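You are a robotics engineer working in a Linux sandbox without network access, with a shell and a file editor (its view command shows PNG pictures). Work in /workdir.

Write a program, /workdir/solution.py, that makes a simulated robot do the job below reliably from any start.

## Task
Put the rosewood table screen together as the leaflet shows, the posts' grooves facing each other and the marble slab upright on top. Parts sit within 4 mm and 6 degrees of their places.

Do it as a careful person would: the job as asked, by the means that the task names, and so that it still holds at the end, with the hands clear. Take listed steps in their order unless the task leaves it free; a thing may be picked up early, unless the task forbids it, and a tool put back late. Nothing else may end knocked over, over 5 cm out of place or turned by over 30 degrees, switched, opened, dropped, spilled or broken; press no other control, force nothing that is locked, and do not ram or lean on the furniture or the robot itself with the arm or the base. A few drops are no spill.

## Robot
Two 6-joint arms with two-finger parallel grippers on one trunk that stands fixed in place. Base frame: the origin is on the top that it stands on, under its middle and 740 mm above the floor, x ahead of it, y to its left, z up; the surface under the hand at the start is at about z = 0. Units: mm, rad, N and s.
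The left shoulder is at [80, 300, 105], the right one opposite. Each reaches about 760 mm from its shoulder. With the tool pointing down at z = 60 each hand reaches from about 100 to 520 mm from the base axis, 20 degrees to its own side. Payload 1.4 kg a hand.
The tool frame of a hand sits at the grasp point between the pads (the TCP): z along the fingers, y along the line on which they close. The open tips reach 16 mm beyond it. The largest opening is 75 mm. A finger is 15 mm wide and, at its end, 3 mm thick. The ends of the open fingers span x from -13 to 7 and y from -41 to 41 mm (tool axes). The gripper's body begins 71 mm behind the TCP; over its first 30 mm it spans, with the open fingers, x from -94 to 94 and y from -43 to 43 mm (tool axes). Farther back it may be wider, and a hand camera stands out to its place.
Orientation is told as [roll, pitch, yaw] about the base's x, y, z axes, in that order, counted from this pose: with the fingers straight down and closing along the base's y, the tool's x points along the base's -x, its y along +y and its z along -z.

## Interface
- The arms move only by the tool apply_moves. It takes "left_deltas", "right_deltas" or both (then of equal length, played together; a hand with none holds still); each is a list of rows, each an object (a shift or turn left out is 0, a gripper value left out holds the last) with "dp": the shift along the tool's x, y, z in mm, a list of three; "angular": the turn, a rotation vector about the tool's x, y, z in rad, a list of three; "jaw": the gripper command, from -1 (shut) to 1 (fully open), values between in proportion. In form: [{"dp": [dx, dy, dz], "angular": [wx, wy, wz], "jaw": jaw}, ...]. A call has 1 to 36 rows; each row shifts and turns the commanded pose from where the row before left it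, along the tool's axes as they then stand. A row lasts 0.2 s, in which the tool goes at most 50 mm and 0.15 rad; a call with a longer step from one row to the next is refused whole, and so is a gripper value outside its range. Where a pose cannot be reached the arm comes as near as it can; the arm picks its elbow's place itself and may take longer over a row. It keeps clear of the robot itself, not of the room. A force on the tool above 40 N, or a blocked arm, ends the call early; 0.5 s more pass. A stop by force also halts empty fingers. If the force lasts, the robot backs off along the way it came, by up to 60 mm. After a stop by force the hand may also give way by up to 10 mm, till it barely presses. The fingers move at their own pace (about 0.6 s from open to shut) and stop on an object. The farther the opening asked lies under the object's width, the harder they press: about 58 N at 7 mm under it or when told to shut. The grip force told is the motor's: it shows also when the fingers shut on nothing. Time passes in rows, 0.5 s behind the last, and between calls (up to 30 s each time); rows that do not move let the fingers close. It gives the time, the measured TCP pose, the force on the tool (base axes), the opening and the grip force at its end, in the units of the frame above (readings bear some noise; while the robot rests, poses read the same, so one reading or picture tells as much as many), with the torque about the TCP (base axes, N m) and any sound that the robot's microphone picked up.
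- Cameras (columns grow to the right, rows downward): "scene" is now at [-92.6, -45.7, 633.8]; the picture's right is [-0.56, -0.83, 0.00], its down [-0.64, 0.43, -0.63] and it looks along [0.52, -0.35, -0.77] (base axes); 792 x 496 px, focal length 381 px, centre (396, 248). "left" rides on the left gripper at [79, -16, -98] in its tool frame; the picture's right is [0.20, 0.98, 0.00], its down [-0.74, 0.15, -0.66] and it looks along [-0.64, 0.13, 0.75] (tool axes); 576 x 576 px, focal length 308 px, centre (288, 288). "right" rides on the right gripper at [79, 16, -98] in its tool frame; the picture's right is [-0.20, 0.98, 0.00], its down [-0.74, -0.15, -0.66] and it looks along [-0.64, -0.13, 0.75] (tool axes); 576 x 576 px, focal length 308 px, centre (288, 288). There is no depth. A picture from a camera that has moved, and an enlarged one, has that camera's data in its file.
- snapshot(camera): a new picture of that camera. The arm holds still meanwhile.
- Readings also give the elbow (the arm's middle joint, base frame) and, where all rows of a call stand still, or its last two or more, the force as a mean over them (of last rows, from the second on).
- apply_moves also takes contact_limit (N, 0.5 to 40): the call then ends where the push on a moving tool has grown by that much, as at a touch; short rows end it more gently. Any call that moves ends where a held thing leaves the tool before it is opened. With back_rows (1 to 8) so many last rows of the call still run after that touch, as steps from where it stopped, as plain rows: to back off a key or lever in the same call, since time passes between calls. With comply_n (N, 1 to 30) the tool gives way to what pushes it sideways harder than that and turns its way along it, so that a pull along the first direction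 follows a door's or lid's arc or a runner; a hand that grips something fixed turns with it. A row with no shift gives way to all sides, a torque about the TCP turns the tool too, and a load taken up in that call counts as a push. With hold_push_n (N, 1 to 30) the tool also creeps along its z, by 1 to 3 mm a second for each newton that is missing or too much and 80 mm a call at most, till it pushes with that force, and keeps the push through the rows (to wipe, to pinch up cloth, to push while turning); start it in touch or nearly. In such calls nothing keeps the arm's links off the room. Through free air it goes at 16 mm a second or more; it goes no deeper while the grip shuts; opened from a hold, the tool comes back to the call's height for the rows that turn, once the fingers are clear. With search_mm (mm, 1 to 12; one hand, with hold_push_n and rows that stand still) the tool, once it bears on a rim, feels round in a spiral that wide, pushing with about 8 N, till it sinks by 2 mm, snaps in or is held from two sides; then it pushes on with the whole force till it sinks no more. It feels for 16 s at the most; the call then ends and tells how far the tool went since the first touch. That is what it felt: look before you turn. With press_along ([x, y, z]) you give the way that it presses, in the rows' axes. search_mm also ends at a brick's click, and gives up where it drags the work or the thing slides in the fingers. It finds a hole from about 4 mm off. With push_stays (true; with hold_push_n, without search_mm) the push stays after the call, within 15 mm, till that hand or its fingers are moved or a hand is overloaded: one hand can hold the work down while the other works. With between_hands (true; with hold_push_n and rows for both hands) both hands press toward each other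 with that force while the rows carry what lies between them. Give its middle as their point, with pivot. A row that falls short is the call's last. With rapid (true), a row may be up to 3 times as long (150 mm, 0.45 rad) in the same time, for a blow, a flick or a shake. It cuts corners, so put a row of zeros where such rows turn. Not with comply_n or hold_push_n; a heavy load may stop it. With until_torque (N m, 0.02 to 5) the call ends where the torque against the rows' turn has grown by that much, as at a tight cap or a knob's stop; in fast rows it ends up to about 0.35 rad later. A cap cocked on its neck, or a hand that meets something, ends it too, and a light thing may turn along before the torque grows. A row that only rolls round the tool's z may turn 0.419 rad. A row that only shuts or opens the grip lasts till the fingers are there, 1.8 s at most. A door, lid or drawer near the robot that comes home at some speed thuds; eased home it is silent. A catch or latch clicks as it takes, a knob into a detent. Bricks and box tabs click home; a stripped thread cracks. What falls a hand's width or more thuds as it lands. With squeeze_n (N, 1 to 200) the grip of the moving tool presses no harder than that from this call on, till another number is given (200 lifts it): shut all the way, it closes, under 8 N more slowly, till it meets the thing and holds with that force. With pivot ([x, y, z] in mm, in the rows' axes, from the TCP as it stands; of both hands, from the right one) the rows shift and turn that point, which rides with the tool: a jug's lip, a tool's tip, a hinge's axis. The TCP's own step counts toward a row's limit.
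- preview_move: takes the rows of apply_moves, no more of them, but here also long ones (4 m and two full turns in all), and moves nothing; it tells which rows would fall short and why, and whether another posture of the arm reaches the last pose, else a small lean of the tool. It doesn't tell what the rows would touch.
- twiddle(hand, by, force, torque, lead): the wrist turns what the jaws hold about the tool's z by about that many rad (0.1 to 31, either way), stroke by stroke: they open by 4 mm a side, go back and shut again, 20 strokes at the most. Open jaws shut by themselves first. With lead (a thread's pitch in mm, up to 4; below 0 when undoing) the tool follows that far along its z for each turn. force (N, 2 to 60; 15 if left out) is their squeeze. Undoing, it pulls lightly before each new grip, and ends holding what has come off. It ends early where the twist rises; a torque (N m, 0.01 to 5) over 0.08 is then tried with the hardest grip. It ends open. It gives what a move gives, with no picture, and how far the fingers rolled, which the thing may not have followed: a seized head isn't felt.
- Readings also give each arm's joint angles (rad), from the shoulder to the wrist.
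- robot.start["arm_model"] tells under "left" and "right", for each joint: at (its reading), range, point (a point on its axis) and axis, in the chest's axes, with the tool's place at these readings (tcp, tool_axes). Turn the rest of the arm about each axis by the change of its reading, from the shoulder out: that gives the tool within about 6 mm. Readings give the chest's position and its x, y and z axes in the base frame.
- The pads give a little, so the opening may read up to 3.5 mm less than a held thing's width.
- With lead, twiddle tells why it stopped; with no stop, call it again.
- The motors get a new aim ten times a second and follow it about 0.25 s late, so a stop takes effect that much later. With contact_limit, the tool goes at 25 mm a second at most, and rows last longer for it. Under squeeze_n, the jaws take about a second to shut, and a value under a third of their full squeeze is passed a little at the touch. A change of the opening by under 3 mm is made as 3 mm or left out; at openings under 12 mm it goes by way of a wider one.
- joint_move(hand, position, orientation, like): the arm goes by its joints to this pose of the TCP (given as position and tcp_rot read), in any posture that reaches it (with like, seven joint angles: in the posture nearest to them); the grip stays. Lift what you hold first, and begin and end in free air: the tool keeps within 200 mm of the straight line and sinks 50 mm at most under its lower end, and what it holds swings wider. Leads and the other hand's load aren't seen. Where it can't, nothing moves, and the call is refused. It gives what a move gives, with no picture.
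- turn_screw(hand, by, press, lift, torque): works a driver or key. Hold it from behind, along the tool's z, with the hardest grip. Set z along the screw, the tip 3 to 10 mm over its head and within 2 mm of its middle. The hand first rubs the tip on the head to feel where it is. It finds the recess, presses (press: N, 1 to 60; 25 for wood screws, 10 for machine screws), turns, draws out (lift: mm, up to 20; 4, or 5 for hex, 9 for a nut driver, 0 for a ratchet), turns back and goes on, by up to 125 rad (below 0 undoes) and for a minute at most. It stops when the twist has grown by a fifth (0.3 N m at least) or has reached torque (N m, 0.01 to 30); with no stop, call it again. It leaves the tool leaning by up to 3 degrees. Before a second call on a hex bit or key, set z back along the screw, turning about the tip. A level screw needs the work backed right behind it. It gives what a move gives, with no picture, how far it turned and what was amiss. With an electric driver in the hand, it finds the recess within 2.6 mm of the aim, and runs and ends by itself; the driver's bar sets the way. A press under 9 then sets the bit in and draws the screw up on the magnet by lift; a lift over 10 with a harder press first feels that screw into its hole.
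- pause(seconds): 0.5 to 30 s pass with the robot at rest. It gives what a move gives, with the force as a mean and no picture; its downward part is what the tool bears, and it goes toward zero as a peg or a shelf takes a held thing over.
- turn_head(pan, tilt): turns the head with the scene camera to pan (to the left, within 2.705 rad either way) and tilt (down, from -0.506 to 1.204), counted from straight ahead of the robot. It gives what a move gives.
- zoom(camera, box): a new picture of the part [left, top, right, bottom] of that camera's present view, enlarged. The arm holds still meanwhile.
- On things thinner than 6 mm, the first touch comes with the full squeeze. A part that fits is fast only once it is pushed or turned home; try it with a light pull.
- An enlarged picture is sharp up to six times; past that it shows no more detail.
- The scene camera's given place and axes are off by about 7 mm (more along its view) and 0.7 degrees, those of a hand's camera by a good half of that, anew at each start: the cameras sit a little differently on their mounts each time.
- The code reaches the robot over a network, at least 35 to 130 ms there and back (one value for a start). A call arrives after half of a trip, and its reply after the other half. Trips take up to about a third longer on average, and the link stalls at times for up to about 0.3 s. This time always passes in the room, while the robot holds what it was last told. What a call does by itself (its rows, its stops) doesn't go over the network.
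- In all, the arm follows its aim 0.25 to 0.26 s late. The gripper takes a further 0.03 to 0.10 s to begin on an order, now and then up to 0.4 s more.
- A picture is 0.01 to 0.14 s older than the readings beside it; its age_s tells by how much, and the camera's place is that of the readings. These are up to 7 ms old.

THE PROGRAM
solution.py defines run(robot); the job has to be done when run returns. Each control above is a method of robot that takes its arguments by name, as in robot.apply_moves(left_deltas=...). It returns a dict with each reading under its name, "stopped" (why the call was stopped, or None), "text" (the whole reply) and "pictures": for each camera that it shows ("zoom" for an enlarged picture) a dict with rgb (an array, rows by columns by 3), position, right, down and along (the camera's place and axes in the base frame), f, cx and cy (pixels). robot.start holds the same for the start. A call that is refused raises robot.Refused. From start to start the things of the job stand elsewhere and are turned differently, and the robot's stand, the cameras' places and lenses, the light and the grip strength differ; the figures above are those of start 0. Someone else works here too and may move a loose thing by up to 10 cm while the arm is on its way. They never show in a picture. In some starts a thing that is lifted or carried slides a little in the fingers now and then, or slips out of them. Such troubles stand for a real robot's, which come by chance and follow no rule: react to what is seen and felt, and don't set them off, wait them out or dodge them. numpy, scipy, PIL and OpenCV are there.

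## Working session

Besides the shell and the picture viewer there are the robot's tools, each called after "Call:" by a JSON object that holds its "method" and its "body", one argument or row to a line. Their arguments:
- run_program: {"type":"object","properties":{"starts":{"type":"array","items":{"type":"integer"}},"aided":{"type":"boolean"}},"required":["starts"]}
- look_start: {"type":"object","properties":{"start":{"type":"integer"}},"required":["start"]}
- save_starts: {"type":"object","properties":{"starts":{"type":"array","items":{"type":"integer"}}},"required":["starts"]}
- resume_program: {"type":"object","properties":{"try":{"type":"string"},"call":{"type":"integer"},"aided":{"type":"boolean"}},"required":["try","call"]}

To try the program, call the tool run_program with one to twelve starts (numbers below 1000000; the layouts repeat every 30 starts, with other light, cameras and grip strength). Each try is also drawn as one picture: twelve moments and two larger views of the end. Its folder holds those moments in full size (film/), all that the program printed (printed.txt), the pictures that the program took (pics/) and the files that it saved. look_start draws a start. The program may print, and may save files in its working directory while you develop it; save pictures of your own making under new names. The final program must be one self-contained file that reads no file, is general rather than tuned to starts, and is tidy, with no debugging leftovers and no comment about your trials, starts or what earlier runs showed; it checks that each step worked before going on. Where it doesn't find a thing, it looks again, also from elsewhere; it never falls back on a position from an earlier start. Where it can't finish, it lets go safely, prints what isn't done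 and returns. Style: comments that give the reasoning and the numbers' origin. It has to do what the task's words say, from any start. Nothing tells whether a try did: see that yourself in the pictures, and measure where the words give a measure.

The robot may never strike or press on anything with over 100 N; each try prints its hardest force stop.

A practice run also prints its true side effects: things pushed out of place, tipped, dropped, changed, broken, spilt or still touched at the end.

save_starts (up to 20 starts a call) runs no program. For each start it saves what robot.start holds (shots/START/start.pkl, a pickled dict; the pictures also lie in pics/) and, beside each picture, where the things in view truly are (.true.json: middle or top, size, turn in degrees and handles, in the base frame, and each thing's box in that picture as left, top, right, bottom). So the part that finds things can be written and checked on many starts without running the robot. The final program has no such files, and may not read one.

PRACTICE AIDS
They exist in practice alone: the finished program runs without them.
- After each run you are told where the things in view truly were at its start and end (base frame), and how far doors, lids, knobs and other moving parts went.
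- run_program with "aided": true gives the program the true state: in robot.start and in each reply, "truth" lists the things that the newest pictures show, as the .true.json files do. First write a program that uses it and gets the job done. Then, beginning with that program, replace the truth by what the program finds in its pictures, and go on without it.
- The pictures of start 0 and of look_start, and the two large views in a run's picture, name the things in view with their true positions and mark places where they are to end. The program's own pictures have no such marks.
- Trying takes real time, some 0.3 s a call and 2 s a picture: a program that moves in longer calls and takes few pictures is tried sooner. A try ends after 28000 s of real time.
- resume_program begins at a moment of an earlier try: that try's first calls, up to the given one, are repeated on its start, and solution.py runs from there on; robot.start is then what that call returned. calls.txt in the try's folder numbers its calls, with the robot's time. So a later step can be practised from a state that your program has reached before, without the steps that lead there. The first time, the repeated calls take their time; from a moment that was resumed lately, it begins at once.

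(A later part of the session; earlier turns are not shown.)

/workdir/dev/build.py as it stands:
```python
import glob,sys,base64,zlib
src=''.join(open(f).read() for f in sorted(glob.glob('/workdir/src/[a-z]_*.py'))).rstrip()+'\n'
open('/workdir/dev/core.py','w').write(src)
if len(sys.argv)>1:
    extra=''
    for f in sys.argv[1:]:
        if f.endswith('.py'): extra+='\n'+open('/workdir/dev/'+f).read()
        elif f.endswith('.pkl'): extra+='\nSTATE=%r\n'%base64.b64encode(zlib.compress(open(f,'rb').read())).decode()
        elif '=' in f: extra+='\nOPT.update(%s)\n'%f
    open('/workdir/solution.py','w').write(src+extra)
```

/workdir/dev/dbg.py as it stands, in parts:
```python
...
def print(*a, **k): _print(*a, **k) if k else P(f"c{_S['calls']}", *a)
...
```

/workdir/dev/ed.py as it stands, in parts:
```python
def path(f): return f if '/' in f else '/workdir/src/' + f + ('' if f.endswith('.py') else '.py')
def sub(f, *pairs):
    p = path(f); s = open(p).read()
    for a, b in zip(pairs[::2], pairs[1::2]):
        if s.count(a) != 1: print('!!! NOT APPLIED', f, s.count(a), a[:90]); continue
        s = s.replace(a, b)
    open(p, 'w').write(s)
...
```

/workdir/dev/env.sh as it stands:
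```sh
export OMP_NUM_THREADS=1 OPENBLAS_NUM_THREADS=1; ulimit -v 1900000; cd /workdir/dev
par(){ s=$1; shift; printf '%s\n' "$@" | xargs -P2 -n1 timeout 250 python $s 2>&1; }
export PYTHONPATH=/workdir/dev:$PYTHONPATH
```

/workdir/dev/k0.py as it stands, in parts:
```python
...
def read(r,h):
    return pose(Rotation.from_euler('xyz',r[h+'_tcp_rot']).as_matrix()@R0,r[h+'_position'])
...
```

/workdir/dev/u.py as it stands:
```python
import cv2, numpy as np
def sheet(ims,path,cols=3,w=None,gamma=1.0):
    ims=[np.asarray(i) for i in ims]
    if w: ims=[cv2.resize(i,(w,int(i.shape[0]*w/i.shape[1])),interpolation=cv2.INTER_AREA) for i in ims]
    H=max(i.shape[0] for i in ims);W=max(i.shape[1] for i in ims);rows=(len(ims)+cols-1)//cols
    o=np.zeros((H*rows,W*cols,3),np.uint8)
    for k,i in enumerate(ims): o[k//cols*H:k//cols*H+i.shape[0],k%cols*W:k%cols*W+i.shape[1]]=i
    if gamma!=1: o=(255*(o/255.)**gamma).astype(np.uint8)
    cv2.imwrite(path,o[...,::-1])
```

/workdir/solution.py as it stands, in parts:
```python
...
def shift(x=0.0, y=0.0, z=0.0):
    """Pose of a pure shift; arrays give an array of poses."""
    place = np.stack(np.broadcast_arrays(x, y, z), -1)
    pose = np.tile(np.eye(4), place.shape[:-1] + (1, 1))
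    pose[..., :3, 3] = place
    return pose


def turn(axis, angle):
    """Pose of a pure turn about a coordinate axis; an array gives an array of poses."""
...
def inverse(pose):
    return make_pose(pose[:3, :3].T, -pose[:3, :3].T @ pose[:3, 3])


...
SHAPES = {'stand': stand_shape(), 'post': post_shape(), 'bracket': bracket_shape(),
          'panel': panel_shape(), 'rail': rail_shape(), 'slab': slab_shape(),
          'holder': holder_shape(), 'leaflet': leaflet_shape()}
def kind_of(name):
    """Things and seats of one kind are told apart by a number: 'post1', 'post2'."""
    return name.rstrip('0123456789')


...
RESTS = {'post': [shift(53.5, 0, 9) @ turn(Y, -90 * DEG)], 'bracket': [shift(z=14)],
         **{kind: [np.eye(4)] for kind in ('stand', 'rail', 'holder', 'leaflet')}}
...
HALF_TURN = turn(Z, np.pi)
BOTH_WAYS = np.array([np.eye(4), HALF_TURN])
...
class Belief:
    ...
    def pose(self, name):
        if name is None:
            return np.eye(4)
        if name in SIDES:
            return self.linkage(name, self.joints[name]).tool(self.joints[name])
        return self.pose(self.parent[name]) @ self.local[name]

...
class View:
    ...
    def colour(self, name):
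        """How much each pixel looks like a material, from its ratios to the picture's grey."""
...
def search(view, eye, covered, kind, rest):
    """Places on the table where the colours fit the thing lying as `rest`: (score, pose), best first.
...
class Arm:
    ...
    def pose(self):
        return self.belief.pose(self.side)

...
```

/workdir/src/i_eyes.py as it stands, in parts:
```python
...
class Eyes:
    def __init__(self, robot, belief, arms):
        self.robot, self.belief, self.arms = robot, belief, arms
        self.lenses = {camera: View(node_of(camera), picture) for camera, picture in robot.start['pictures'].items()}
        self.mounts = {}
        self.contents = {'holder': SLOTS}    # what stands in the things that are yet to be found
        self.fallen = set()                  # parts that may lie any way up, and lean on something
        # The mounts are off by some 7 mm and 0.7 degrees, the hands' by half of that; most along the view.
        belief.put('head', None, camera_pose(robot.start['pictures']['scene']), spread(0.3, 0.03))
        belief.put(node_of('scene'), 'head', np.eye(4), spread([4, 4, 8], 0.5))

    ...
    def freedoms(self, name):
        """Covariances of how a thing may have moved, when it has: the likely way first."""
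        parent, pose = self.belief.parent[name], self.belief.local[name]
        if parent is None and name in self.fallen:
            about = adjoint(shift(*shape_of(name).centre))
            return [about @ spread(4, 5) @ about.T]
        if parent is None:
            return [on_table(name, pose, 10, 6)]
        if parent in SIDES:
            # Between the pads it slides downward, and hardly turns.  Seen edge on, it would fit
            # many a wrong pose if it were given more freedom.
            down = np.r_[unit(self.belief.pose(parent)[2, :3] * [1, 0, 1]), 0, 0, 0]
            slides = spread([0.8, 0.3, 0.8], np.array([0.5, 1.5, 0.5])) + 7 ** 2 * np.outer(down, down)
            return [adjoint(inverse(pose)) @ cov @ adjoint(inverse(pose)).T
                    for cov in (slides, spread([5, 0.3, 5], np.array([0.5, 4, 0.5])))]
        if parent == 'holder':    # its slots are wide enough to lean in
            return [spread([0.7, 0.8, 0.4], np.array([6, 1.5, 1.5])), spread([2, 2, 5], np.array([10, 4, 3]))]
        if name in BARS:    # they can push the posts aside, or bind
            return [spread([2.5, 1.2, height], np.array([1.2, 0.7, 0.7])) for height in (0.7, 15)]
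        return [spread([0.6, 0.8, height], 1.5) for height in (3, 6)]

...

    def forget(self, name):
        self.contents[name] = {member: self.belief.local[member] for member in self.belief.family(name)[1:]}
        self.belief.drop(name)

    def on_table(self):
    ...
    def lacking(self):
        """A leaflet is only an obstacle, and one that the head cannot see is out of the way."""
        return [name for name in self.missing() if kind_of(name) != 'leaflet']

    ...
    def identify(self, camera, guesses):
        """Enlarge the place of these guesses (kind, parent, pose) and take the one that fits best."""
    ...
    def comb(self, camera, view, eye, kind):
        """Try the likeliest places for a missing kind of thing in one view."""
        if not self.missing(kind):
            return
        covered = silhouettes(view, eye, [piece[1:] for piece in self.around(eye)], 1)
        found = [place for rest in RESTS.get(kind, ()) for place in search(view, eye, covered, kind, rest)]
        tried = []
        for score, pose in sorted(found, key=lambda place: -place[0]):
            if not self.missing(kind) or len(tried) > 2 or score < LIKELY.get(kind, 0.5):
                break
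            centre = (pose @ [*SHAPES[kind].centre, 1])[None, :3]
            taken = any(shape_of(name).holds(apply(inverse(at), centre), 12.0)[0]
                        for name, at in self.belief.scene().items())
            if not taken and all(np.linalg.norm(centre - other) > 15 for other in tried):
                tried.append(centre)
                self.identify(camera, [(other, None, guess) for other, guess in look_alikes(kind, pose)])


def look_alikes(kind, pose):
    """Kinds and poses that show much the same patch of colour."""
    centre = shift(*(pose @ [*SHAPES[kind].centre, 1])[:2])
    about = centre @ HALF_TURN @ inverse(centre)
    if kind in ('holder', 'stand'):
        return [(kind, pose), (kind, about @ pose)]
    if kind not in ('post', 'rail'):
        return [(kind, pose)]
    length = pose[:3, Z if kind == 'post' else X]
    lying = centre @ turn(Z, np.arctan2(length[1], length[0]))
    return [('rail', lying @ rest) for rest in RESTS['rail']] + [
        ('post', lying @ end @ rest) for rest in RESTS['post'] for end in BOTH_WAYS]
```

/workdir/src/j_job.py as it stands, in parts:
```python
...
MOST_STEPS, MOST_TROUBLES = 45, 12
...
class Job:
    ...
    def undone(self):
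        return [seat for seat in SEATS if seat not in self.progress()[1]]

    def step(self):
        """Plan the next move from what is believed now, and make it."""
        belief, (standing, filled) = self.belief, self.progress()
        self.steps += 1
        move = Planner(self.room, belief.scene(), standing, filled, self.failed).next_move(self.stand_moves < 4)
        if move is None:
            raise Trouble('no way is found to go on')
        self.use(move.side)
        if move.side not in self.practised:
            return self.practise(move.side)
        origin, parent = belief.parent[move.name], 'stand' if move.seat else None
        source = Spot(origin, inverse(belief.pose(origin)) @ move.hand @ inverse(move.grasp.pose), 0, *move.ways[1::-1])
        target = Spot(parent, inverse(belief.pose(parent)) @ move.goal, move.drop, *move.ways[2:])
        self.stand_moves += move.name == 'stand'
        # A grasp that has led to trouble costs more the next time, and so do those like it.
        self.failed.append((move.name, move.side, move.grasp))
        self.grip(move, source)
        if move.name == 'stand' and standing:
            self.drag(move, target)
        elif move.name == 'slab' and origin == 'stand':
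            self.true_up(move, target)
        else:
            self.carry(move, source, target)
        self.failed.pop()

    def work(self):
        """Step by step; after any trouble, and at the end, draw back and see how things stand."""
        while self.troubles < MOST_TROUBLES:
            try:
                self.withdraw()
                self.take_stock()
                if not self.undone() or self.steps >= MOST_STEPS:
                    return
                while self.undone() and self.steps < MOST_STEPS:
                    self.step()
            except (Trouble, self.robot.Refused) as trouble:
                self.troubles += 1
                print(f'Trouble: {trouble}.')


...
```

```bash
cd /workdir/dev; . ./env.sh; for a in "19_start1 400 409" "23_start7 78 85" "23_start7 384 391" "22_start15 77 84" "25_start35 412 419" "25_start35 438 445" "26_start47 52 59" "26_start47 203 210"; do echo "== $a"; ./lg $a "fit|zoom|snap" | cut -c1-140 | tail -3; done
```

```text
== 19_start1 400 409
[408] ## STOP apply_moves stopped in row 4 (right hand): the held thing left the tool; the commanded pose is now the measured one
[408] ## c408 Trouble: the right arm was stopped in row 4 (right hand): the held thing left the tool; the commanded pose is now the measured
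[409] jaw 12.0 -> 12.0
== 23_start7 78 85
[84] ## STOP apply_moves stopped in row 9 (right hand): the held thing left the tool; the commanded pose is now the measured one
[84] ## c84 Trouble: the right arm was stopped in row 9 (right hand): the held thing left the tool; the commanded pose is now the measured o
[85] jaw 12.0 -> 11.9
== 23_start7 384 391
[390] ## STOP apply_moves stopped in row 7 (right hand): the held thing left the tool; the commanded pose is now the measured one
[390] ## c390 Trouble: the right arm was stopped in row 7 (right hand): the held thing left the tool; the commanded pose is now the measured
[391] jaw 12.0 -> 11.9
== 22_start15 77 84
[83] ## STOP apply_moves stopped in row 1 (right hand): the held thing left the tool; the commanded pose is now the measured one
[83] ## c83 Trouble: the right arm was stopped in row 1 (right hand): the held thing left the tool; the commanded pose is now the measured o
[84] jaw 12.0 -> 11.8
== 25_start35 412 419
[418] ## STOP apply_moves stopped in row 2 (right hand): the held thing left the tool; the commanded pose is now the measured one
[418] ## c418 Trouble: the right arm was stopped in row 2 (right hand): the held thing left the tool; the commanded pose is now the measured
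[419] jaw 12.0 -> 12.0
== 25_start35 438 445
[444] ## STOP apply_moves stopped in row 9 (right hand): the held thing left the tool; the commanded pose is now the measured one
[444] ## c444 Trouble: the right arm was stopped in row 9 (right hand): the held thing left the tool; the commanded pose is now the measured
[445] jaw 12.0 -> 12.0
== 26_start47 52 59
[58] ## STOP apply_moves stopped in row 10 (right hand): the held thing left the tool; the commanded pose is now the measured one
[58] ## c58 Trouble: the right arm was stopped in row 10 (right hand): the held thing left the tool; the commanded pose is now the measured 
[59] jaw 12.0 -> 12.0
== 26_start47 203 210
[209] ## STOP apply_moves stopped in row 6 (right hand): the held thing left the tool; the commanded pose is now the measured one
[209] ## c209 Trouble: the right arm was stopped in row 6 (right hand): the held thing left the tool; the commanded pose is now the measured
[210] jaw 12.0 -> 12.0
```

```bash
cd /workdir/runs; p(){ f=$(ls -d 0*$1/log.txt|head -1); awk -F'[][]' -v b=$2 '$2+0<=b' $f | grep -E "plan\(|jaw 0|line to|swing|STOP" | tail -${3:-4} | cut -c1-110 | sed -E 's/ +/ /g' ; awk -F'[][]' -v b=$2 '$2+0<=b' $f | grep -E "plan\(" | tail -1 | cut -c1-100;  awk -F'[][]' -v b=$2 '$2+0>b' $f | grep -E "plan\(" | head -1 | cut -c1-100; }; for a in "19_start1 408" "23_start7 84" "23_start7 390" "22_start15 83" "25_start35 418" "25_start35 444" "26_start47 58" "26_start47 209"; do echo "== $a"; p $a 3 | grep -v STOP; done
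```

```text
== 19_start1 408
[405] line to [225. 28.3 70.4] miss [3.6 3.3 9.4] F [ 0.7 -0.1 -1.5] w 7.0
[406] line to [203.4 32.6 103.8] miss [ 3.7 3.3 10.6] F [ 0.2 -0.5 -1. ] w 7.0
[395] ## c395 724s plan(0s) panel:r -> panel tilt 22 drop 8
== 23_start7 84
[82] line to [ 274.7 -242.3 25.4] miss [ 0.1 -0.2 0.5] F [-0.1 0. 1.3] w 33.7
[83] jaw 0.0 -> 17.7
[74] ## c74 128s plan(13s) stand:r -> ([340.0, -280.0], 150) tilt 0 drop 0
[103] ## c103 175s plan(12s) stand:r -> ([360.0, -240.0], -15) tilt 0 drop 0
== 23_start7 390
[388] line to [152.8 49.4 57.3] miss [-0.2 0. -0.5] F [ 0.3 -0.6 0.5] w 40.1
[389] jaw 0.0 -> 24.1
[378] ## c378 595s plan(1s) bracket4:r -> ([130.0, -100.0], -45) tilt 15 drop 0
[418] ## c418 637s plan(0s) bracket4:r -> ([130.0, -100.0], -90) tilt 30 drop 0
== 22_start15 83
[81] jaw 0.0 -> 17.0
[82] line to [ 307.9 -188.6 47.7] miss [0.8 1.2 1.1] F [-0.2 0. -1.2] w 18.1
[72] ## c72 136s plan(7s) rail:r -> ([310.0, -250.0], 75) tilt 15 drop 0
== 25_start35 418
[416] jaw 0.0 -> 17.1
[417] line to [ 339.1 -267.5 45.9] miss [ 1.2 -0.1 1.5] F [-2.5 0.5 -1.5] w 17.1
[406] ## c406 611s plan(0s) rail:r -> rail tilt 30 drop 0
[434] ## c434 632s plan(0s) rail:r -> rail tilt 22 drop 0
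== 25_start35 444
[442] line to [ 338.4 -266.6 21.3] miss [0.9 0.2 0.2] F [0.4 0.3 1.7] w 34.0
[443] jaw 0.0 -> 17.1
[434] ## c434 632s plan(0s) rail:r -> rail tilt 22 drop 0
[460] ## c460 651s plan(0s) rail:r -> rail tilt 30 drop 0
== 26_start47 58
[56] line to [ 425.2 -474.4 20.2] miss [ 0.7 0.4 -0. ] F [0.7 0.4 1.1] w 34.2
[57] jaw 0.0 -> 17.1
[46] ## c46 108s plan(18s) rail:r -> ([430.0, -520.0], 15) tilt 40 drop 0
[107] ## c107 190s plan(9s) rail:r -> ([430.0, -520.0], 15) tilt 30 drop 0
== 26_start47 209
[206] line to [ 286.7 -476.3 48.6] miss [-0.1 -0.9 -0.1] F [ 0.2 -0.7 -0.7] w 19.3
[207] line to [ 286.7 -476.3 72.6] miss [ 0.1 -1.1 0.7] F [ 0.2 -0.3 -1.2] w 19.3
[192] ## c192 308s plan(0s) post1:r -> post2 tilt 72 drop 0
[231] ## c231 346s plan(0s) post1:r -> post2 tilt 63 drop 0
```

```bash
cd /workdir/dev; . ./env.sh; cp -r ../src src_bak9; cat ed.py; cat > /tmp/e1.py <<'EOF'
import sys; sys.path.insert(0,'/workdir/dev')
from ed import *
sub('i_eyes.py',
"""        self.fallen = set()                  # parts that may lie any way up, and lean on something
""","""        self.fallen = set()                  # kinds of which a part may lie any way up
        self.leaning = set()                 # parts that may lean on something
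""",
"""        if parent is None and name in self.fallen:
""","""        if parent is None and name in self.leaning:
""",
"""    def forget(self, name):
""","""    def forget(self, name):
        if self.belief.parent[name] is not None or kind_of(name) == 'bracket':
            self.fallen.add(kind_of(name))
""",
"""        found = [place for rest in RESTS.get(kind, ()) for place in search(view, eye, covered, kind, rest)]
""","""        found = [place for rest in self.rests(kind) for place in search(view, eye, covered, kind, rest)]
""",
"""                self.identify(camera, [(other, None, guess) for other, guess in look_alikes(kind, pose)])


def look_alikes(kind, pose):
    \"\"\"Kinds and poses that show much the same patch of colour.\"\"\"
    centre = shift(*(pose @ [*SHAPES[kind].centre, 1])[:2])
    about = centre @ HALF_TURN @ inverse(centre)
    if kind in ('holder', 'stand'):
        return [(kind, pose), (kind, about @ pose)]
    if kind not in ('post', 'rail'):
        return [(kind, pose)]
    length = pose[:3, Z if kind == 'post' else X]
    lying = centre @ turn(Z, np.arctan2(length[1], length[0]))
    return [('rail', lying @ rest) for rest in RESTS['rail']] + [
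        ('post', lying @ end @ rest) for rest in RESTS['post'] for end in BOTH_WAYS]
""","""                self.identify(camera, [(other, None, guess) for other, guess in self.look_alikes(kind, pose)])

    def rests(self, kind):
        return RESTS.get(kind, [])[:None if kind in self.fallen else 1]

    def look_alikes(self, kind, pose):
        \"\"\"Kinds and poses that show much the same patch of colour.\"\"\"
        centre = shift(*(pose @ [*SHAPES[kind].centre, 1])[:2])
        if kind in ('holder', 'stand'):
            return [(kind, centre @ end @ inverse(centre) @ pose) for end in BOTH_WAYS]
        if kind not in ('post', 'rail'):
            return [(kind, pose)]
        length = pose[:3, Z if kind == 'post' else X]
        lying = centre @ turn(Z, np.arctan2(length[1], length[0]))
        return [('rail', lying)] + [('post', lying @ end @ rest) for rest in self.rests('post') for end in BOTH_WAYS]
""")
sub('j_job.py',
"""        self.failed.pop()
""","""        self.failed.pop()
        # The groove of a fallen post may have been out of sight; now it shows at the top.
        if move.seat and kind_of(move.name) == 'post' and 'post' in self.eyes.fallen:
            self.eyes.forget(move.name)
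""",
"""                while self.undone() and self.steps < MOST_STEPS:
""","""                while self.undone() and not self.eyes.lacking() and self.steps < MOST_STEPS:
""")
EOF
python /tmp/e1.py; python build.py dbg.py maxtroubles=3; python - <<'EOF'
import ast;ast.parse(open('/workdir/solution.py').read());print('ok')
EOF
```

```text
def path(f): return f if '/' in f else '/workdir/src/' + f + ('' if f.endswith('.py') else '.py')
def sub(f, *pairs):
    p = path(f); s = open(p).read()
    for a, b in zip(pairs[::2], pairs[1::2]):
        if s.count(a) != 1: print('!!! NOT APPLIED', f, s.count(a), a[:90]); continue
        s = s.replace(a, b)
    open(p, 'w').write(s)
def between(f, start, end, new):
    p = path(f); s = open(p).read(); a = s.index(start); b = s.index(end, a) if end else len(s)
    open(p, 'w').write(s[:a] + new + s[b:])
ok
```

Call:
{"method": "run_program", "body": {
  "starts": [100,117,105,107,99,114]
}}

```text
start 100: the program ran to its end; ended at 1041 s after 664 calls; force stops 0; side effects: none; picture: runs/038_start100/film.png
truly, at the start (base frame, mm): screen stand middle [274.0, -70.0, 14.0], turned -143.0 degrees; grooved post middle [154.0, -277.0, 9.0], turned 82.0 degrees; grooved post middle [254.0, -309.0, 9.0], turned 113.0 degrees; carved bracket middle [245.0, 257.0, 46.0], turned 152.0 degrees; carved bracket middle [226.0, 222.0, 46.0], turned 152.0 degrees; carved bracket middle [207.0, 187.0, 46.0], turned 152.0 degrees; carved bracket middle [188.0, 152.0, 46.0], turned 152.0 degrees; carved panel middle [259.0, 182.0, 25.0], turned -118.0 degrees; cross rail middle [15.0, -136.0, 8.0], turned 9.0 degrees; marble slab middle [300.0, 160.0, 89.0], turned -118.0 degrees; small block middle [338.0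, 360.0, 11.0], turned -76.0 degrees; small block middle [328.0, 425.0, 11.0], turned 10.0 degrees; small block middle [256.0, 389.0, 11.0], turned -99.0 degrees; slotted holder middle [256.0, 184.0, 11.0], turned -118.0 degrees; leaflet middle [543.0, -117.0, 133.0], turned -84.0 degrees; large cap block middle [363.0, 510.0, 18.0], turned -82.0 degrees
truly, at the end (base frame, mm): screen stand middle [235.0, -39.0, 14.0], turned -105.0 degrees; grooved post middle [215.0, -115.0, 82.0], turned 76.0 degrees; grooved post middle [254.0, 36.0, 82.0], turned -105.0 degrees; carved bracket middle [187.0, -107.0, 53.0], turned 165.0 degrees; carved bracket middle [226.0, 43.0, 53.0], turned 165.0 degrees; carved panel middle [235.0, -39.0, 47.0], turned -105.0 degrees; cross rail middle [235.0, -39.0, 74.0], turned -105.0 degrees; marble slab middle [235.0, -39.0, 164.0], turned -105.0 degrees; small block middle [338.0, 360.0, 11.0], turned -76.0 degrees; small block middle [256.0, 389.0, 11.0], turned -99.0 degrees; slotted holder middle [256.0, 184.0, 11.0], turned -118.0 degrees; small block middle [328.0, 425.0, 11.0], turned 10.0 degrees; leaflet middle [543.0, -117.0, 133.0], turned -84.0 degrees
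c664 The screen is put together.
sdr> sdr> p1r> p1r* p2r> p2r p2r b1l> b1l> b1r b2l> b2r b3l> b3r b4l> b4l pll rlr sdr> sbr
end calls 664 pics 168 real 1186s sim 1039s

start 117: the program ran to its end; ended at 1041 s after 625 calls; force stops 0; side effects: none; picture: runs/038_start117/film.png
truly, at the start (base frame, mm): screen stand middle [281.0, 94.0, 14.0], turned -144.0 degrees; grooved post middle [77.0, 142.0, 9.0], turned 41.0 degrees; grooved post middle [86.0, -35.0, 9.0], turned 33.0 degrees; carved bracket middle [323.0, 468.0, 46.0], turned 157.0 degrees; carved bracket middle [308.0, 431.0, 46.0], turned 157.0 degrees; carved bracket middle [293.0, 394.0, 46.0], turned 157.0 degrees; carved bracket middle [277.0, 357.0, 46.0], turned 157.0 degrees; carved panel middle [345.0, 394.0, 25.0], turned -113.0 degrees; cross rail middle [167.0, -97.0, 8.0], turned -106.0 degrees; marble slab middle [387.0, 376.0, 89.0], turned -113.0 degrees; slotted holder middle [341.0, 396.0, 11.0], turned -113.0 degrees; leaflet middle [499.0, -37.0, 133.0], turned -131.0 degrees; small block middle [598.0, 544.0, 11.0], turned -40.0 degrees; small block middle [598.0, 448.0, 11.0], turned -144.0 degrees
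truly, at the end (base frame, mm): screen stand middle [217.0, 95.0, 14.0], turned 120.0 degrees; grooved post middle [175.0, 166.0, 82.0], turned -60.0 degrees; grooved post middle [258.0, 24.0, 82.0], turned 120.0 degrees; carved bracket middle [230.0, 13.0, 53.0], turned -149.0 degrees; carved bracket middle [152.0, 147.0, 53.0], turned -150.0 degrees; carved panel middle [216.0, 95.0, 47.0], turned 120.0 degrees; cross rail middle [215.0, 96.0, 74.0], turned -60.0 degrees; marble slab middle [214.0, 94.0, 164.0], turned 121.0 degrees; slotted holder middle [342.0, 394.0, 11.0], turned -112.0 degrees; leaflet middle [499.0, -37.0, 133.0], turned -131.0 degrees
c68 Trouble: not found: holder.
c625 The screen is put together.
sdl> sdl> p1l> p1r p1r p2l> p2r** p2r b4l b3l b2l* b1l> b1l pll rll sbl*
end calls 625 pics 179 real 1220s sim 1038s

start 105: the program ran to its end; ended at 958 s after 655 calls; force stops 0; side effects: none; picture: runs/038_start105/film.png
truly, at the start (base frame, mm): screen stand middle [98.0, -145.0, 14.0], turned -15.0 degrees; grooved post middle [172.0, -324.0, 9.0], turned 92.0 degrees; grooved post middle [299.0, -407.0, 9.0], turned 72.0 degrees; carved bracket middle [102.0, 104.0, 46.0], turned -165.0 degrees; carved bracket middle [113.0, 65.0, 46.0], turned -165.0 degrees; carved bracket middle [123.0, 26.0, 46.0], turned -165.0 degrees; carved bracket middle [133.0, -12.0, 46.0], turned -165.0 degrees; carved panel middle [164.0, 58.0, 25.0], turned -75.0 degrees; cross rail middle [300.0, -141.0, 8.0], turned -69.0 degrees; marble slab middle [209.0, 70.0, 89.0], turned -75.0 degrees; small block middle [338.0, 260.0, 11.0], turned -76.0 degrees; small block middle [328.0, 325.0, 11.0], turned 10.0 degrees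; large cap block middle [363.0, 410.0, 18.0], turned -82.0 degrees; leaflet middle [538.0, -214.0, 133.0], turned -92.0 degrees; small block middle [256.0, 289.0, 11.0], turned -99.0 degrees; small block middle [256.0, 357.0, 11.0], turned -87.0 degrees
truly, at the end (base frame, mm): screen stand middle [316.0, -285.0, 14.0], turned 151.0 degrees; grooved post middle [247.0, -247.0, 82.0], turned -29.0 degrees; grooved post middle [386.0, -323.0, 82.0], turned 151.0 degrees; carved bracket middle [398.0, -297.0, 53.0], turned 61.0 degrees; carved bracket middle [262.0, -222.0, 53.0], turned 62.0 degrees; carved bracket middle [234.0, -273.0, 53.0], turned -119.0 degrees; carved bracket middle [371.0, -348.0, 53.0], turned -119.0 degrees; cross rail middle [318.0, -286.0, 74.0], turned 151.0 degrees; marble slab middle [315.0, -284.0, 164.0], turned 152.0 degrees; small block middle [256.0, 289.0, 11.0], turned -99.0 degrees; small block middle [328.0, 325.0, 11.0], turned 10.0 degrees; small block middle [338.0, 260.0, 11.0], turned -76.0 degrees; small block middle [256.0, 357.0, 11.0], turned -87.0 degrees; small block middle [188.0, 289.0, 11.0], turned -102.0 degrees; small block middle [188.0, 357.0, 11.0], turned 5.0 degrees; large cap block middle [363.0, 410.0, 18.0], turned -82.0 degrees
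c655 The screen is put together.
sdr> sdr> p1r* p1r p2r> p2r p2r b1l> b1l> b1r b2l> b2r b3l> b3r b4r> b4r plr rlr sbr
end calls 655 pics 176 real 1104s sim 958s

start 107: the program ran to its end; ended at 54 s after 52 calls; force stops 0; side effects: none; picture: runs/038_start107/film.png
truly, at the start (base frame, mm): screen stand middle [252.0, -267.0, 14.0], turned -5.0 degrees; grooved post middle [209.0, -461.0, 9.0], turned 70.0 degrees; grooved post middle [288.0, -456.0, 9.0], turned 91.0 degrees; carved bracket middle [101.0, -17.0, 46.0], turned -156.0 degrees; carved bracket middle [117.0, -54.0, 46.0], turned -156.0 degrees; carved bracket middle [133.0, -90.0, 46.0], turned -156.0 degrees; carved bracket middle [149.0, -127.0, 46.0], turned -156.0 degrees; carved panel middle [169.0, -53.0, 25.0], turned -66.0 degrees; cross rail middle [444.0, -474.0, 8.0], turned -22.0 degrees; marble slab middle [211.0, -34.0, 89.0], turned -66.0 degrees; small block middle [378.0, 275.0, 11.0], turned 10.0 degrees; large cap block middle [413.0, 360.0, 18.0], turned -82.0 degrees; small block middle [388.0, 210.0, 11.0], turned -76.0 degrees; small block middle [306.0, 307.0, 11.0], turned -87.0 degrees; leaflet middle [504.0, -139.0, 133.0], turned -95.0 degrees; small block middle [306.0, 239.0, 11.0], turned -99.0 degrees
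truly, at the end (base frame, mm): screen stand middle [252.0, -267.0, 14.0], turned -5.0 degrees; grooved post middle [209.0, -461.0, 9.0], turned 70.0 degrees; grooved post middle [288.0, -456.0, 9.0], turned 91.0 degrees; carved bracket middle [101.0, -17.0, 46.0], turned -156.0 degrees; carved bracket middle [117.0, -54.0, 46.0], turned -156.0 degrees; carved bracket middle [133.0, -90.0, 46.0], turned -156.0 degrees; carved bracket middle [149.0, -127.0, 46.0], turned -156.0 degrees; carved panel middle [169.0, -53.0, 25.0], turned -66.0 degrees; cross rail middle [444.0, -474.0, 8.0], turned -22.0 degrees; marble slab middle [211.0, -34.0, 89.0], turned -66.0 degrees; small block middle [306.0, 307.0, 11.0], turned -87.0 degrees; small block middle [238.0, 307.0, 11.0], turned 5.0 degrees; small block middle [306.0, 239.0, 11.0], turned -99.0 degrees; small block middle [238.0, 239.0, 11.0], turned -102.0 degrees; small block middle [306.0, 375.0, 11.0], turned -6.0 degrees; small block middle [238.0, 375.0, 11.0], turned -83.0 degrees
c40 Trouble: no way is found to go on.
c44 Trouble: no way is found to go on.
c48 Trouble: no way is found to go on.
c52 Trouble: no way is found to go on.
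EXC SystemError('max troubles')
None None None None
end calls 52 pics 38 real 112s sim 32s

start 99: the program ran to its end; ended at 967 s after 578 calls; force stops 0; side effects: none; picture: runs/038_start99/film.png
truly, at the start (base frame, mm): screen stand middle [201.0, -191.0, 14.0], turned 83.0 degrees; grooved post middle [162.0, -377.0, 9.0], turned 84.0 degrees; grooved post middle [252.0, -406.0, 9.0], turned 81.0 degrees; carved bracket middle [263.0, 102.0, 46.0], turned 162.0 degrees; carved bracket middle [251.0, 64.0, 46.0], turned 162.0 degrees; carved bracket middle [239.0, 26.0, 46.0], turned 162.0 degrees; carved bracket middle [227.0, -12.0, 46.0], turned 162.0 degrees; carved panel middle [291.0, 30.0, 25.0], turned -108.0 degrees; cross rail middle [394.0, -279.0, 8.0], turned 136.0 degrees; marble slab middle [334.0, 16.0, 89.0], turned -108.0 degrees; small block middle [378.0, 325.0, 11.0], turned 10.0 degrees; small block middle [388.0, 260.0, 11.0], turned -76.0 degrees; small block middle [306.0, 289.0, 11.0], turned -99.0 degrees; small block middle [306.0, 357.0, 11.0], turned -87.0 degrees; large cap block middle [413.0, 410.0, 18.0], turned -82.0 degrees; small block middle [306.0, 425.0, 11.0], turned -6.0 degrees
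truly, at the end (base frame, mm): screen stand middle [333.0, -140.0, 14.0], turned 1.0 degrees; grooved post middle [255.0, -141.0, 82.0], turned 1.0 degrees; grooved post middle [411.0, -138.0, 82.0], turned -179.0 degrees; carved bracket middle [411.0, -109.0, 53.0], turned 90.0 degrees; carved bracket middle [255.0, -112.0, 53.0], turned 91.0 degrees; carved bracket middle [256.0, -170.0, 53.0], turned -89.0 degrees; carved bracket middle [412.0, -167.0, 53.0], turned -89.0 degrees; carved panel middle [332.0, -140.0, 47.0], turned -179.0 degrees; cross rail middle [333.0, -139.0, 74.0], turned -179.0 degrees; marble slab middle [334.0, -140.0, 164.0], turned -179.0 degrees; small block middle [306.0, 289.0, 11.0], turned -99.0 degrees; small block middle [238.0, 289.0, 11.0], turned -102.0 degrees; small block middle [306.0, 357.0, 11.0], turned -87.0 degrees; small block middle [238.0, 357.0, 11.0], turned 5.0 degrees; small block middle [378.0, 325.0, 11.0], turned 10.0 degrees; small block middle [388.0, 260.0, 11.0], turned -76.0 degrees
c578 The screen is put together.
sdr> sdr> p1r p1r*** p2r> p2r p2r b1r b2r b3l b3l*** sdr> b4l plr rlr sbr
end calls 578 pics 157 real 1097s sim 965s

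start 114: the program ran to its end; ended at 840 s after 558 calls; force stops 0; side effects: none; picture: runs/038_start114/film.png
truly, at the start (base frame, mm): screen stand middle [243.0, -223.0, 14.0], turned -96.0 degrees; grooved post middle [140.0, -411.0, 9.0], turned 103.0 degrees; grooved post middle [258.0, -441.0, 9.0], turned 104.0 degrees; carved bracket middle [247.0, 62.0, 46.0], turned -162.0 degrees; carved bracket middle [260.0, 24.0, 46.0], turned -162.0 degrees; carved bracket middle [272.0, -14.0, 46.0], turned -162.0 degrees; carved bracket middle [284.0, -52.0, 46.0], turned -162.0 degrees; carved panel middle [312.0, 19.0, 25.0], turned -72.0 degrees; cross rail middle [379.0, -343.0, 8.0], turned 91.0 degrees; marble slab middle [355.0, 34.0, 89.0], turned -72.0 degrees; small block middle [378.0, 275.0, 11.0], turned 10.0 degrees; large cap block middle [413.0, 360.0, 18.0], turned -82.0 degrees; small block middle [388.0, 210.0, 11.0], turned -76.0 degrees; small block middle [306.0, 307.0, 11.0], turned -87.0 degrees; small block middle [306.0, 239.0, 11.0], turned -99.0 degrees; small block middle [306.0, 375.0, 11.0], turned -6.0 degrees
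truly, at the end (base frame, mm): screen stand middle [298.0, -161.0, 14.0], turned 180.0 degrees; grooved post middle [220.0, -161.0, 82.0], turned 0.0 degrees; grooved post middle [376.0, -161.0, 82.0], turned 180.0 degrees; carved bracket middle [376.0, -132.0, 53.0], turned 90.0 degrees; carved bracket middle [220.0, -132.0, 53.0], turned 88.0 degrees; carved bracket middle [376.0, -190.0, 53.0], turned -90.0 degrees; carved bracket middle [221.0, -190.0, 53.0], turned -90.0 degrees; carved panel middle [298.0, -161.0, 47.0], turned -180.0 degrees; cross rail middle [298.0, -161.0, 74.0], turned -180.0 degrees; marble slab middle [298.0, -161.0, 164.0], turned -180.0 degrees; small block middle [306.0, 307.0, 11.0], turned -87.0 degrees; small block middle [238.0, 307.0, 11.0], turned 5.0 degrees; small block middle [306.0, 239.0, 11.0], turned -99.0 degrees; small block middle [306.0, 375.0, 11.0], turned -6.0 degrees; small block middle [238.0, 239.0, 11.0], turned -102.0 degrees; small block middle [238.0, 375.0, 11.0], turned -83.0 degrees
c558 The screen is put together.
sdr> sdr> p1r p1r p2r> p2r p2r b1r b2r b3l b3l* b4r> b4r plr rlr sbr
end calls 558 pics 160 real 989s sim 838s
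```

```bash
cd /workdir/dev; . ./env.sh; cat off.py | head -60; cat t6.py; cat t5.py; grep -E "  at " ../runs/038_start107/log.txt | head -14 | cut -c1-90; ls ../runs/038_start107/*.pkl
```

```text
import os,pickle,glob,json,sys
os.chdir('/tmp')
exec(open('/workdir/dev/core.py').read()+open('/workdir/dev/dbg.py').read())
os.chdir('/workdir/dev')
from rp import pic
pr=_print; overlay=_overlay
from u import sheet
def state(run,c):
    d=glob.glob(f'/workdir/runs/0*{run}')[0]
    return d,_restore(pickle.load(open(f'{d}/state_{c}.pkl','rb')),None)
def show(idx=None,cols=4): sheet([cv2.imdecode(o,1)[...,::-1] for o in (_OV if idx is None else [_OV[i] for i in idx])],'/tmp/a.png',cols=cols)
def picture(d,call):
    calls=[int(l.split()[0]) for l in open(d+'/calls.txt') if l.split()[0].isdigit() and l.split()[-1] in ('zoom','snapshot')]
    files=[f for f in sorted(glob.glob(d+'/pics/*.png'),key=lambda f:int(os.path.basename(f).split('_')[0])) if not os.path.basename(f).startswith('000')]
    assert len(calls)==len(files),(len(calls),len(files))
    return pic(files[calls.index(call)])
import sys,t5
from core import *
np.set_printoptions(precision=1,suppress=True,linewidth=200)
s,n=map(int,sys.argv[1:3]); pl=t5.play(s,n)
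print({k:(v@[*shape_of(k).centre,1])[:2].round().tolist() for k,v in pl.scene.items() if kind_of(k) in('post','rail','stand','holder')}, pl.next_seats)
G=Linkage.guarded
for guard in (1,0):
    Linkage.guarded=G if guard else lambda s,q:np.zeros(len(q),bool)
    p=Planner(pl.room,pl.scene,pl.standing,pl.filled,[])
    for name in p.parts_for(p.next_seats[0]):
        pk=p.picks(name); ok=[k for k in pk if p.ways_out(name,k)]
        print('guard',guard,name,'picks',len(pk),'with way',len(ok))
    m=p.next_move(True); print('  move',m and t5.desc(m), m and NOMINAL[m.side].joints(m.hand).round(2), m and m.hand[:3,3])
    if m and not guard:
        L=NOMINAL[m.side]
        for tag,h in (('pick',m.hand),('goal',m.goal@m.grasp.pose)):
            q=L.joints(h); lk=L.links(q); pts=apply(h,hand_skin(m.side,40)); u=apply(inverse(lk[1]),pts); b=pts-L.base[:3,3]
            k=np.where(u[:,2]<230,np.hypot(u[:,0],u[:,1]),999).argmin(); kk=b[:,0].argmin()
            print('   ',tag,'guarded',G(L,q[None]),'upper',np.hypot(*u[k,:2]).round(),u[k],'foot',b[kk], 'lowest in foot', b[(b[:,0]<56)&(abs(b[:,1])<117)][:,2].min(initial=999))
import time,sys
from core import *
import k0,pickle;from lay import *
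def world(s,seed=0):
    r=pickle.load(open(f'/workdir/shots/{s}/start.pkl','rb'));P=poses(s)
    if 'post2' not in P: P['post2']=shift(280,-430,0)@turn(Z,1.5)@RESTS['post'][0]
    if 'leaflet1' not in P:
        c=P['stand'][:2,3];P['leaflet1']=shift({19:385,7:500,16:480,12:450,22:440}.get(s,470),c[1])@turn(Z,-np.pi/2)
    q={h:NOMINAL[h].joints(k0.read(r,h)) for h in SIDES};parked={h:np.r_[q[h][0],PARKED[1:]] for h in SIDES}
    reach=np.vstack([apply(T,b.corners) for h in SIDES for qq in (q[h],parked[h]) for b,T in NOMINAL[h].bodies(qq,75)])
    room=Room(Belief(),parked,reach);room.widen(P)
    return P,room
def desc(m):
    g=m.grasp.pose;h=m.goal@g;return f"{m.name}:{m.side[0]}"+(f">({m.goal[0,3]:.0f},{m.goal[1,3]:.0f},{np.degrees(np.arctan2(m.goal[1,0],m.goal[0,0])):.0f})" if not m.seat else '')+f"t{np.degrees(np.arccos(min(1,-h[2,2]))):.0f}"+(f"d{m.drop}" if m.drop else '')
def play(s,stop=99):
    P,room=world(s);standing={};filled=set();out=[];t=time.time();n=0
    for it in range(22):
        if len(filled)==9: break
        pl=Planner(room,P,standing,filled,[])
        if it==stop: return pl
        m=pl.next_move(n<4)
        if m is None: out.append(f'STUCK{it}');break
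        out.append(desc(m))
        if m.name=='stand': P=pl.moved('stand',m.goal).scene;n+=1
        else:
            P={**P,m.name:m.goal}
            if m.seat:
                standing[m.seat]=m.name;L=inverse(P['stand'])@m.goal
                if min(gap(L,SEATS[m.seat]@y)[1] for y in SYMMETRIES[kind_of(m.name)])<.1: filled.add(m.seat)
    import resource;print(s,'%.0fs %dMB'%(time.time()-t,resource.getrusage(0).ru_maxrss/1e3),len(out),' '.join(out).replace('bracket','b').replace('post','p').replace('stand','S'),flush=True)
    return pl
if __name__=='__main__':
  for s in map(int,sys.argv[1:]): play(s)
[40]   at holder [163.7 -53.2  10.4] rel [166.9 -51.7  -0.    0.   -0.1  23.9]
[40]   at bracket1 [ 147.6 -126.    45.1] rel [-48.  -60.   20.8   0.    0.    0. ]
[40]   at bracket2 [131.4 -89.4  45.1] rel [-48.  -20.   20.8   0.    0.    0. ]
[40]   at bracket3 [115.1 -52.8  45.1] rel [-48.   20.   20.8   0.    0.    0. ]
[40]   at bracket4 [ 98.9 -16.3  45.1] rel [-48.   60.   20.8   0.    0.    0. ]
[40]   at panel [166.9 -51.7  25.2] rel [ 0.  0.  6.  0.  0. 90.]
[40]   at slab [209.2 -33.   88.5] rel [46.4  0.   6.   0.   0.  90. ]
[40]   at leaflet1 [ 507.4 -245.   132.5] rel [ 411.2 -236.5    0.     0.     0.1  -94.9]
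[40]   at stand [ 251.7 -266.    13.8] rel [ 251.7 -266.1   -0.    -0.     0.1  175. ]
[40]   at post1 [ 288.5 -454.2    9. ] rel [ 287.6 -400.8    9.    70.   -68.8   70. ]
[40]   at post2 [ 214.1 -444.7    9. ] rel [ 231.8 -394.2    9.    54.8  -77.4   54.8]
[40]   at rail [ 252.9 -265.    24.7] rel [-1.1 -1.1 16.7  0.3 -0.  -0. ]
[44]   at holder [164.9 -52.9  10.4] rel [168.2 -51.5  -0.    0.   -0.1  23.9]
[44]   at bracket1 [ 148.8 -125.7   45. ] rel [-48.  -60.   20.8   0.    0.    0. ]
../runs/038_start107/obs.pkl
../runs/038_start107/ov.pkl
../runs/038_start107/state_40.pkl
../runs/038_start107/state_44.pkl
../runs/038_start107/state_48.pkl
../runs/038_start107/state_52.pkl
```

View /workdir/runs/038_start107/film.png

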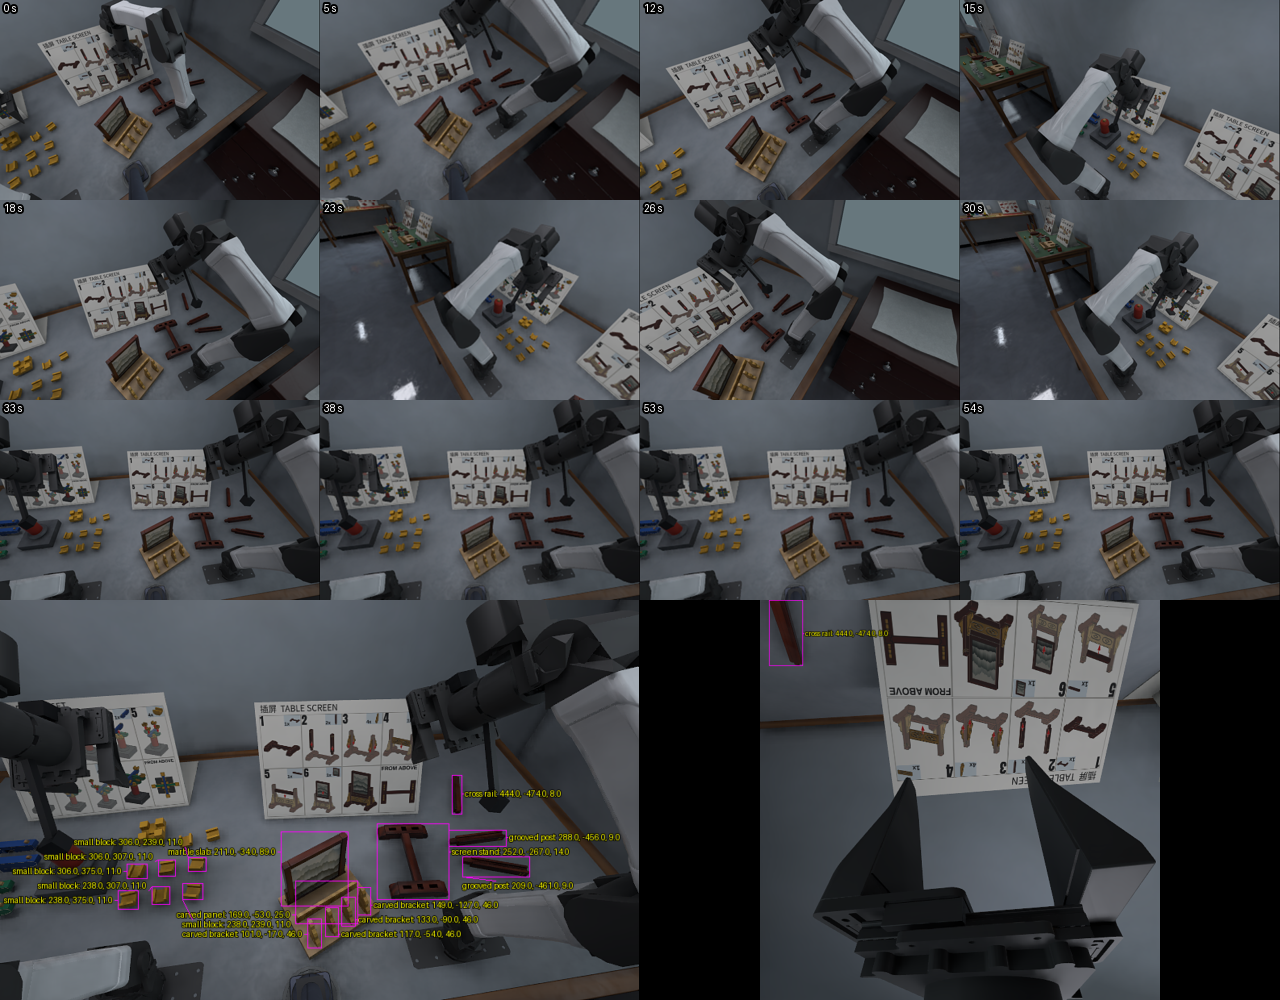

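```bash
cd /workdir/dev; . ./env.sh; ./lg 38_start107 0 40 | cut -c1-110; cat so.py; ./lg 38_start117 0 70 "line|credit|swing" | cut -c1-100 | grep -E "holder|Trouble"
```

```text
[8] ## take stock
[13] credit holder support 0.22 match 0.67 size 836 -> 0
[13] credit holder support 0.56 match 0.97 size 1033 -> 492
[13] fit 0 c13 s holder id 0.22/0.56 sh0.78 f 1070 [-20.4 -6.7 4.9 -0.9 -0.6 11.4]
[14] credit leaflet1 support 0.48 match 0.20 size 180 -> 0
[14] fit 1 c14 s leaflet1 id 0.48 sh0.79 f 704 [-1.4 -1.6 -1.2 -0.3 0.2 -0.8]
[17] credit leaflet1 support 0.65 match 0.16 size 167 -> 0
[17] fit 2 c17 s leaflet1 id 0.65 sh0.64 f 972 [-8.8 10.3 5.4 0.2 0. -1.1]
[20] credit leaflet1 support 0.79 match 0.05 size 134 -> 79
[20] fit 3 c20 s leaflet1 id 0.79 sh0.59 f 891 [19. 0.1 2.2 0.1 0.2 2.9]
[21] credit leaflet2 support 0.35 match 0.26 size 202 -> 0
[21] fit 4 c21 s leaflet2 id 0.35 sh0.99 f 708 [-14.4 3.6 1.6 -0. 0.3 -1.4]
[22] credit stand support 0.73 match 0.97 size 622 -> 480
[22] credit stand support 0.73 match 0.97 size 622 -> 480
[22] fit 5 c22 s stand id 0.73/0.73 sh0.97 f 1370 [5.1 7.7 0.7 0.2 -0. 0.9]
[23] credit rail support 0.42 match 0.66 size 178 -> 0
[23] credit post1 support 0.65 match 0.85 size 315 -> 289
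[23] credit post1 support 0.66 match 0.96 size 322 -> 319
[23] fit 6 c23 s post1 id 0.42/0.65/0.66 sh1.00 f 1827 [-0.1 4. 11.6 -1.8 -0. 0. ]
[26] credit rail support 0.10 match 0.16 size 74 -> 0
[26] credit post2 support 0.05 match 0.12 size 132 -> 0
[26] fit 7 c26 s rail id 0.10/0.05 sh0.45 f 1809 [10.8 -23.5 0.1 0. 0. 8.7]
[29] credit rail support 0.51 match 0.58 size 192 -> 162
[29] credit post2 support 0.55 match 0.82 size 245 -> 234
[29] credit post2 support 0.52 match 0.76 size 250 -> 215
[29] fit 8 c29 s post2 id 0.51/0.55/0.52 sh0.78 f 1809 [-0. 11.4 30.1 8. 0. -0. ]
[33] credit rail support 0.08 match 0.17 size 142 -> 0
[33] fit 9 c33 s rail id 0.08 sh0.90 f 1827 [-4.1 -3.1 -0. 0. -0. 7.8]
[35] credit rail support 0.32 match 0.30 size 176 -> 0
[35] fit 10 c35 s rail id 0.32 sh0.70 f 1507 [-14.3 -6.4 -0.3 0. 0. 9.8]
[38] credit rail support 0.29 match -0.24 size 126 -> 0
[38] fit 11 c38 s rail id 0.29 sh0.69 f 1827 [7. -15.2 -0.5 -0. 0.2 -7.7]
[39] credit rail support 0.37 match -0.09 size 200 -> 0
[39] fit 12 c39 s rail id 0.37 sh0.81 f 1827 [-14.6 13.1 -0.1 0. 0. 15.9]
[40] credit rail support 0.62 match 1.00 size 162 -> 256
[40] fit 13 c40 s rail id 0.62 sh0.88 f 1699 [-2.2 -1.9 -50.6 0.6 0.1 0. ]
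[40] ## c40 54s plan(7s) None
[40] ## c40 Trouble: no way is found to go on.
[40] ## take stock
 File "solution.py", line 2884, in run
 try: _run(R)
 ~~~~^^^
 File "solution.py", line 2700, in run
 job.work()
 ~~~~~~~~^^
 File "solution.py", line 2662, in work
 self.take_stock()
 ~~~~~~~~~~~~~~~^^
 File "solution.py", line 2746, in <lambda>
 o = getattr(cls, name); setattr(cls, name, lambda s, *a, **k: f(o, s, *a, **k))
 ~^^^^^^^^^^^^^^^
 File "solution.py", line 2823, in _
 if s.troubles > OPT.get('maxtroubles', 4): raise SystemError('max troubles')
 ^^^^^^^^^^^^^^^^^^^^^^^^^^^^^^^^^
SystemError: max troubles

import pickle,sys,glob,cv2
from u import sheet
d=glob.glob(f"/workdir/runs/0*{sys.argv[1]}")[0];O=pickle.load(open(d+'/ov.pkl','rb'));idx=[]
for a in sys.argv[2:]:
    idx+=list(range(len(O)))[slice(*[int(x) if x else None for x in a.split(':')])] if ':' in a else [int(a)]
sheet([cv2.imdecode(O[i],1)[...,::-1] for i in idx],'/tmp/a.png',cols=4 if len(idx)>6 else 3)
[15] fit 0 c15 s holder id 0.16/0.60 sh0.35 f 1772 [-2.2 2.1 -0. 0.4 -0. -0.2]
[16] fit 1 c16 s holder id 0.13/0.40 sh0.18 f 1970 [29.4 -20.7 -15.6 -1.1 -0.5 6.6]
[17] fit 2 c17 s holder id 0.16/0.28 sh0.20 f 1875 [-13.9 -40.4 -3.2 -0.4 -0. 11.5]
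[59] fit 26 c59 l holder id 0.05/0.04 sh0.75 f 567 [-0.3 -0.9 -1.8 -0.5 0.1 -0.4]
[60] fit 27 c60 l holder id 0.21/0.23 sh0.66 f 496 [-5.7 -15.6 -0.2 -0. 0.1 0.8]
[66] fit 30 c66 l holder id 0.50/0.17 sh0.31 f 705 [1.7 -1.8 0.3 -0. 0.1 3. ]
[67] fit 31 c67 l holder id 0.06/0.09 sh0.60 f 892 [-0.6 0. -0.1 -0.1 -0.2 -0.4]
[68] fit 32 c68 l holder id 0.13/0.10 sh0.45 f 740 [34.9 14.6 -0.2 -0.1 0.1 -12.2]
[68] ## c68 Trouble: not found: holder.
```

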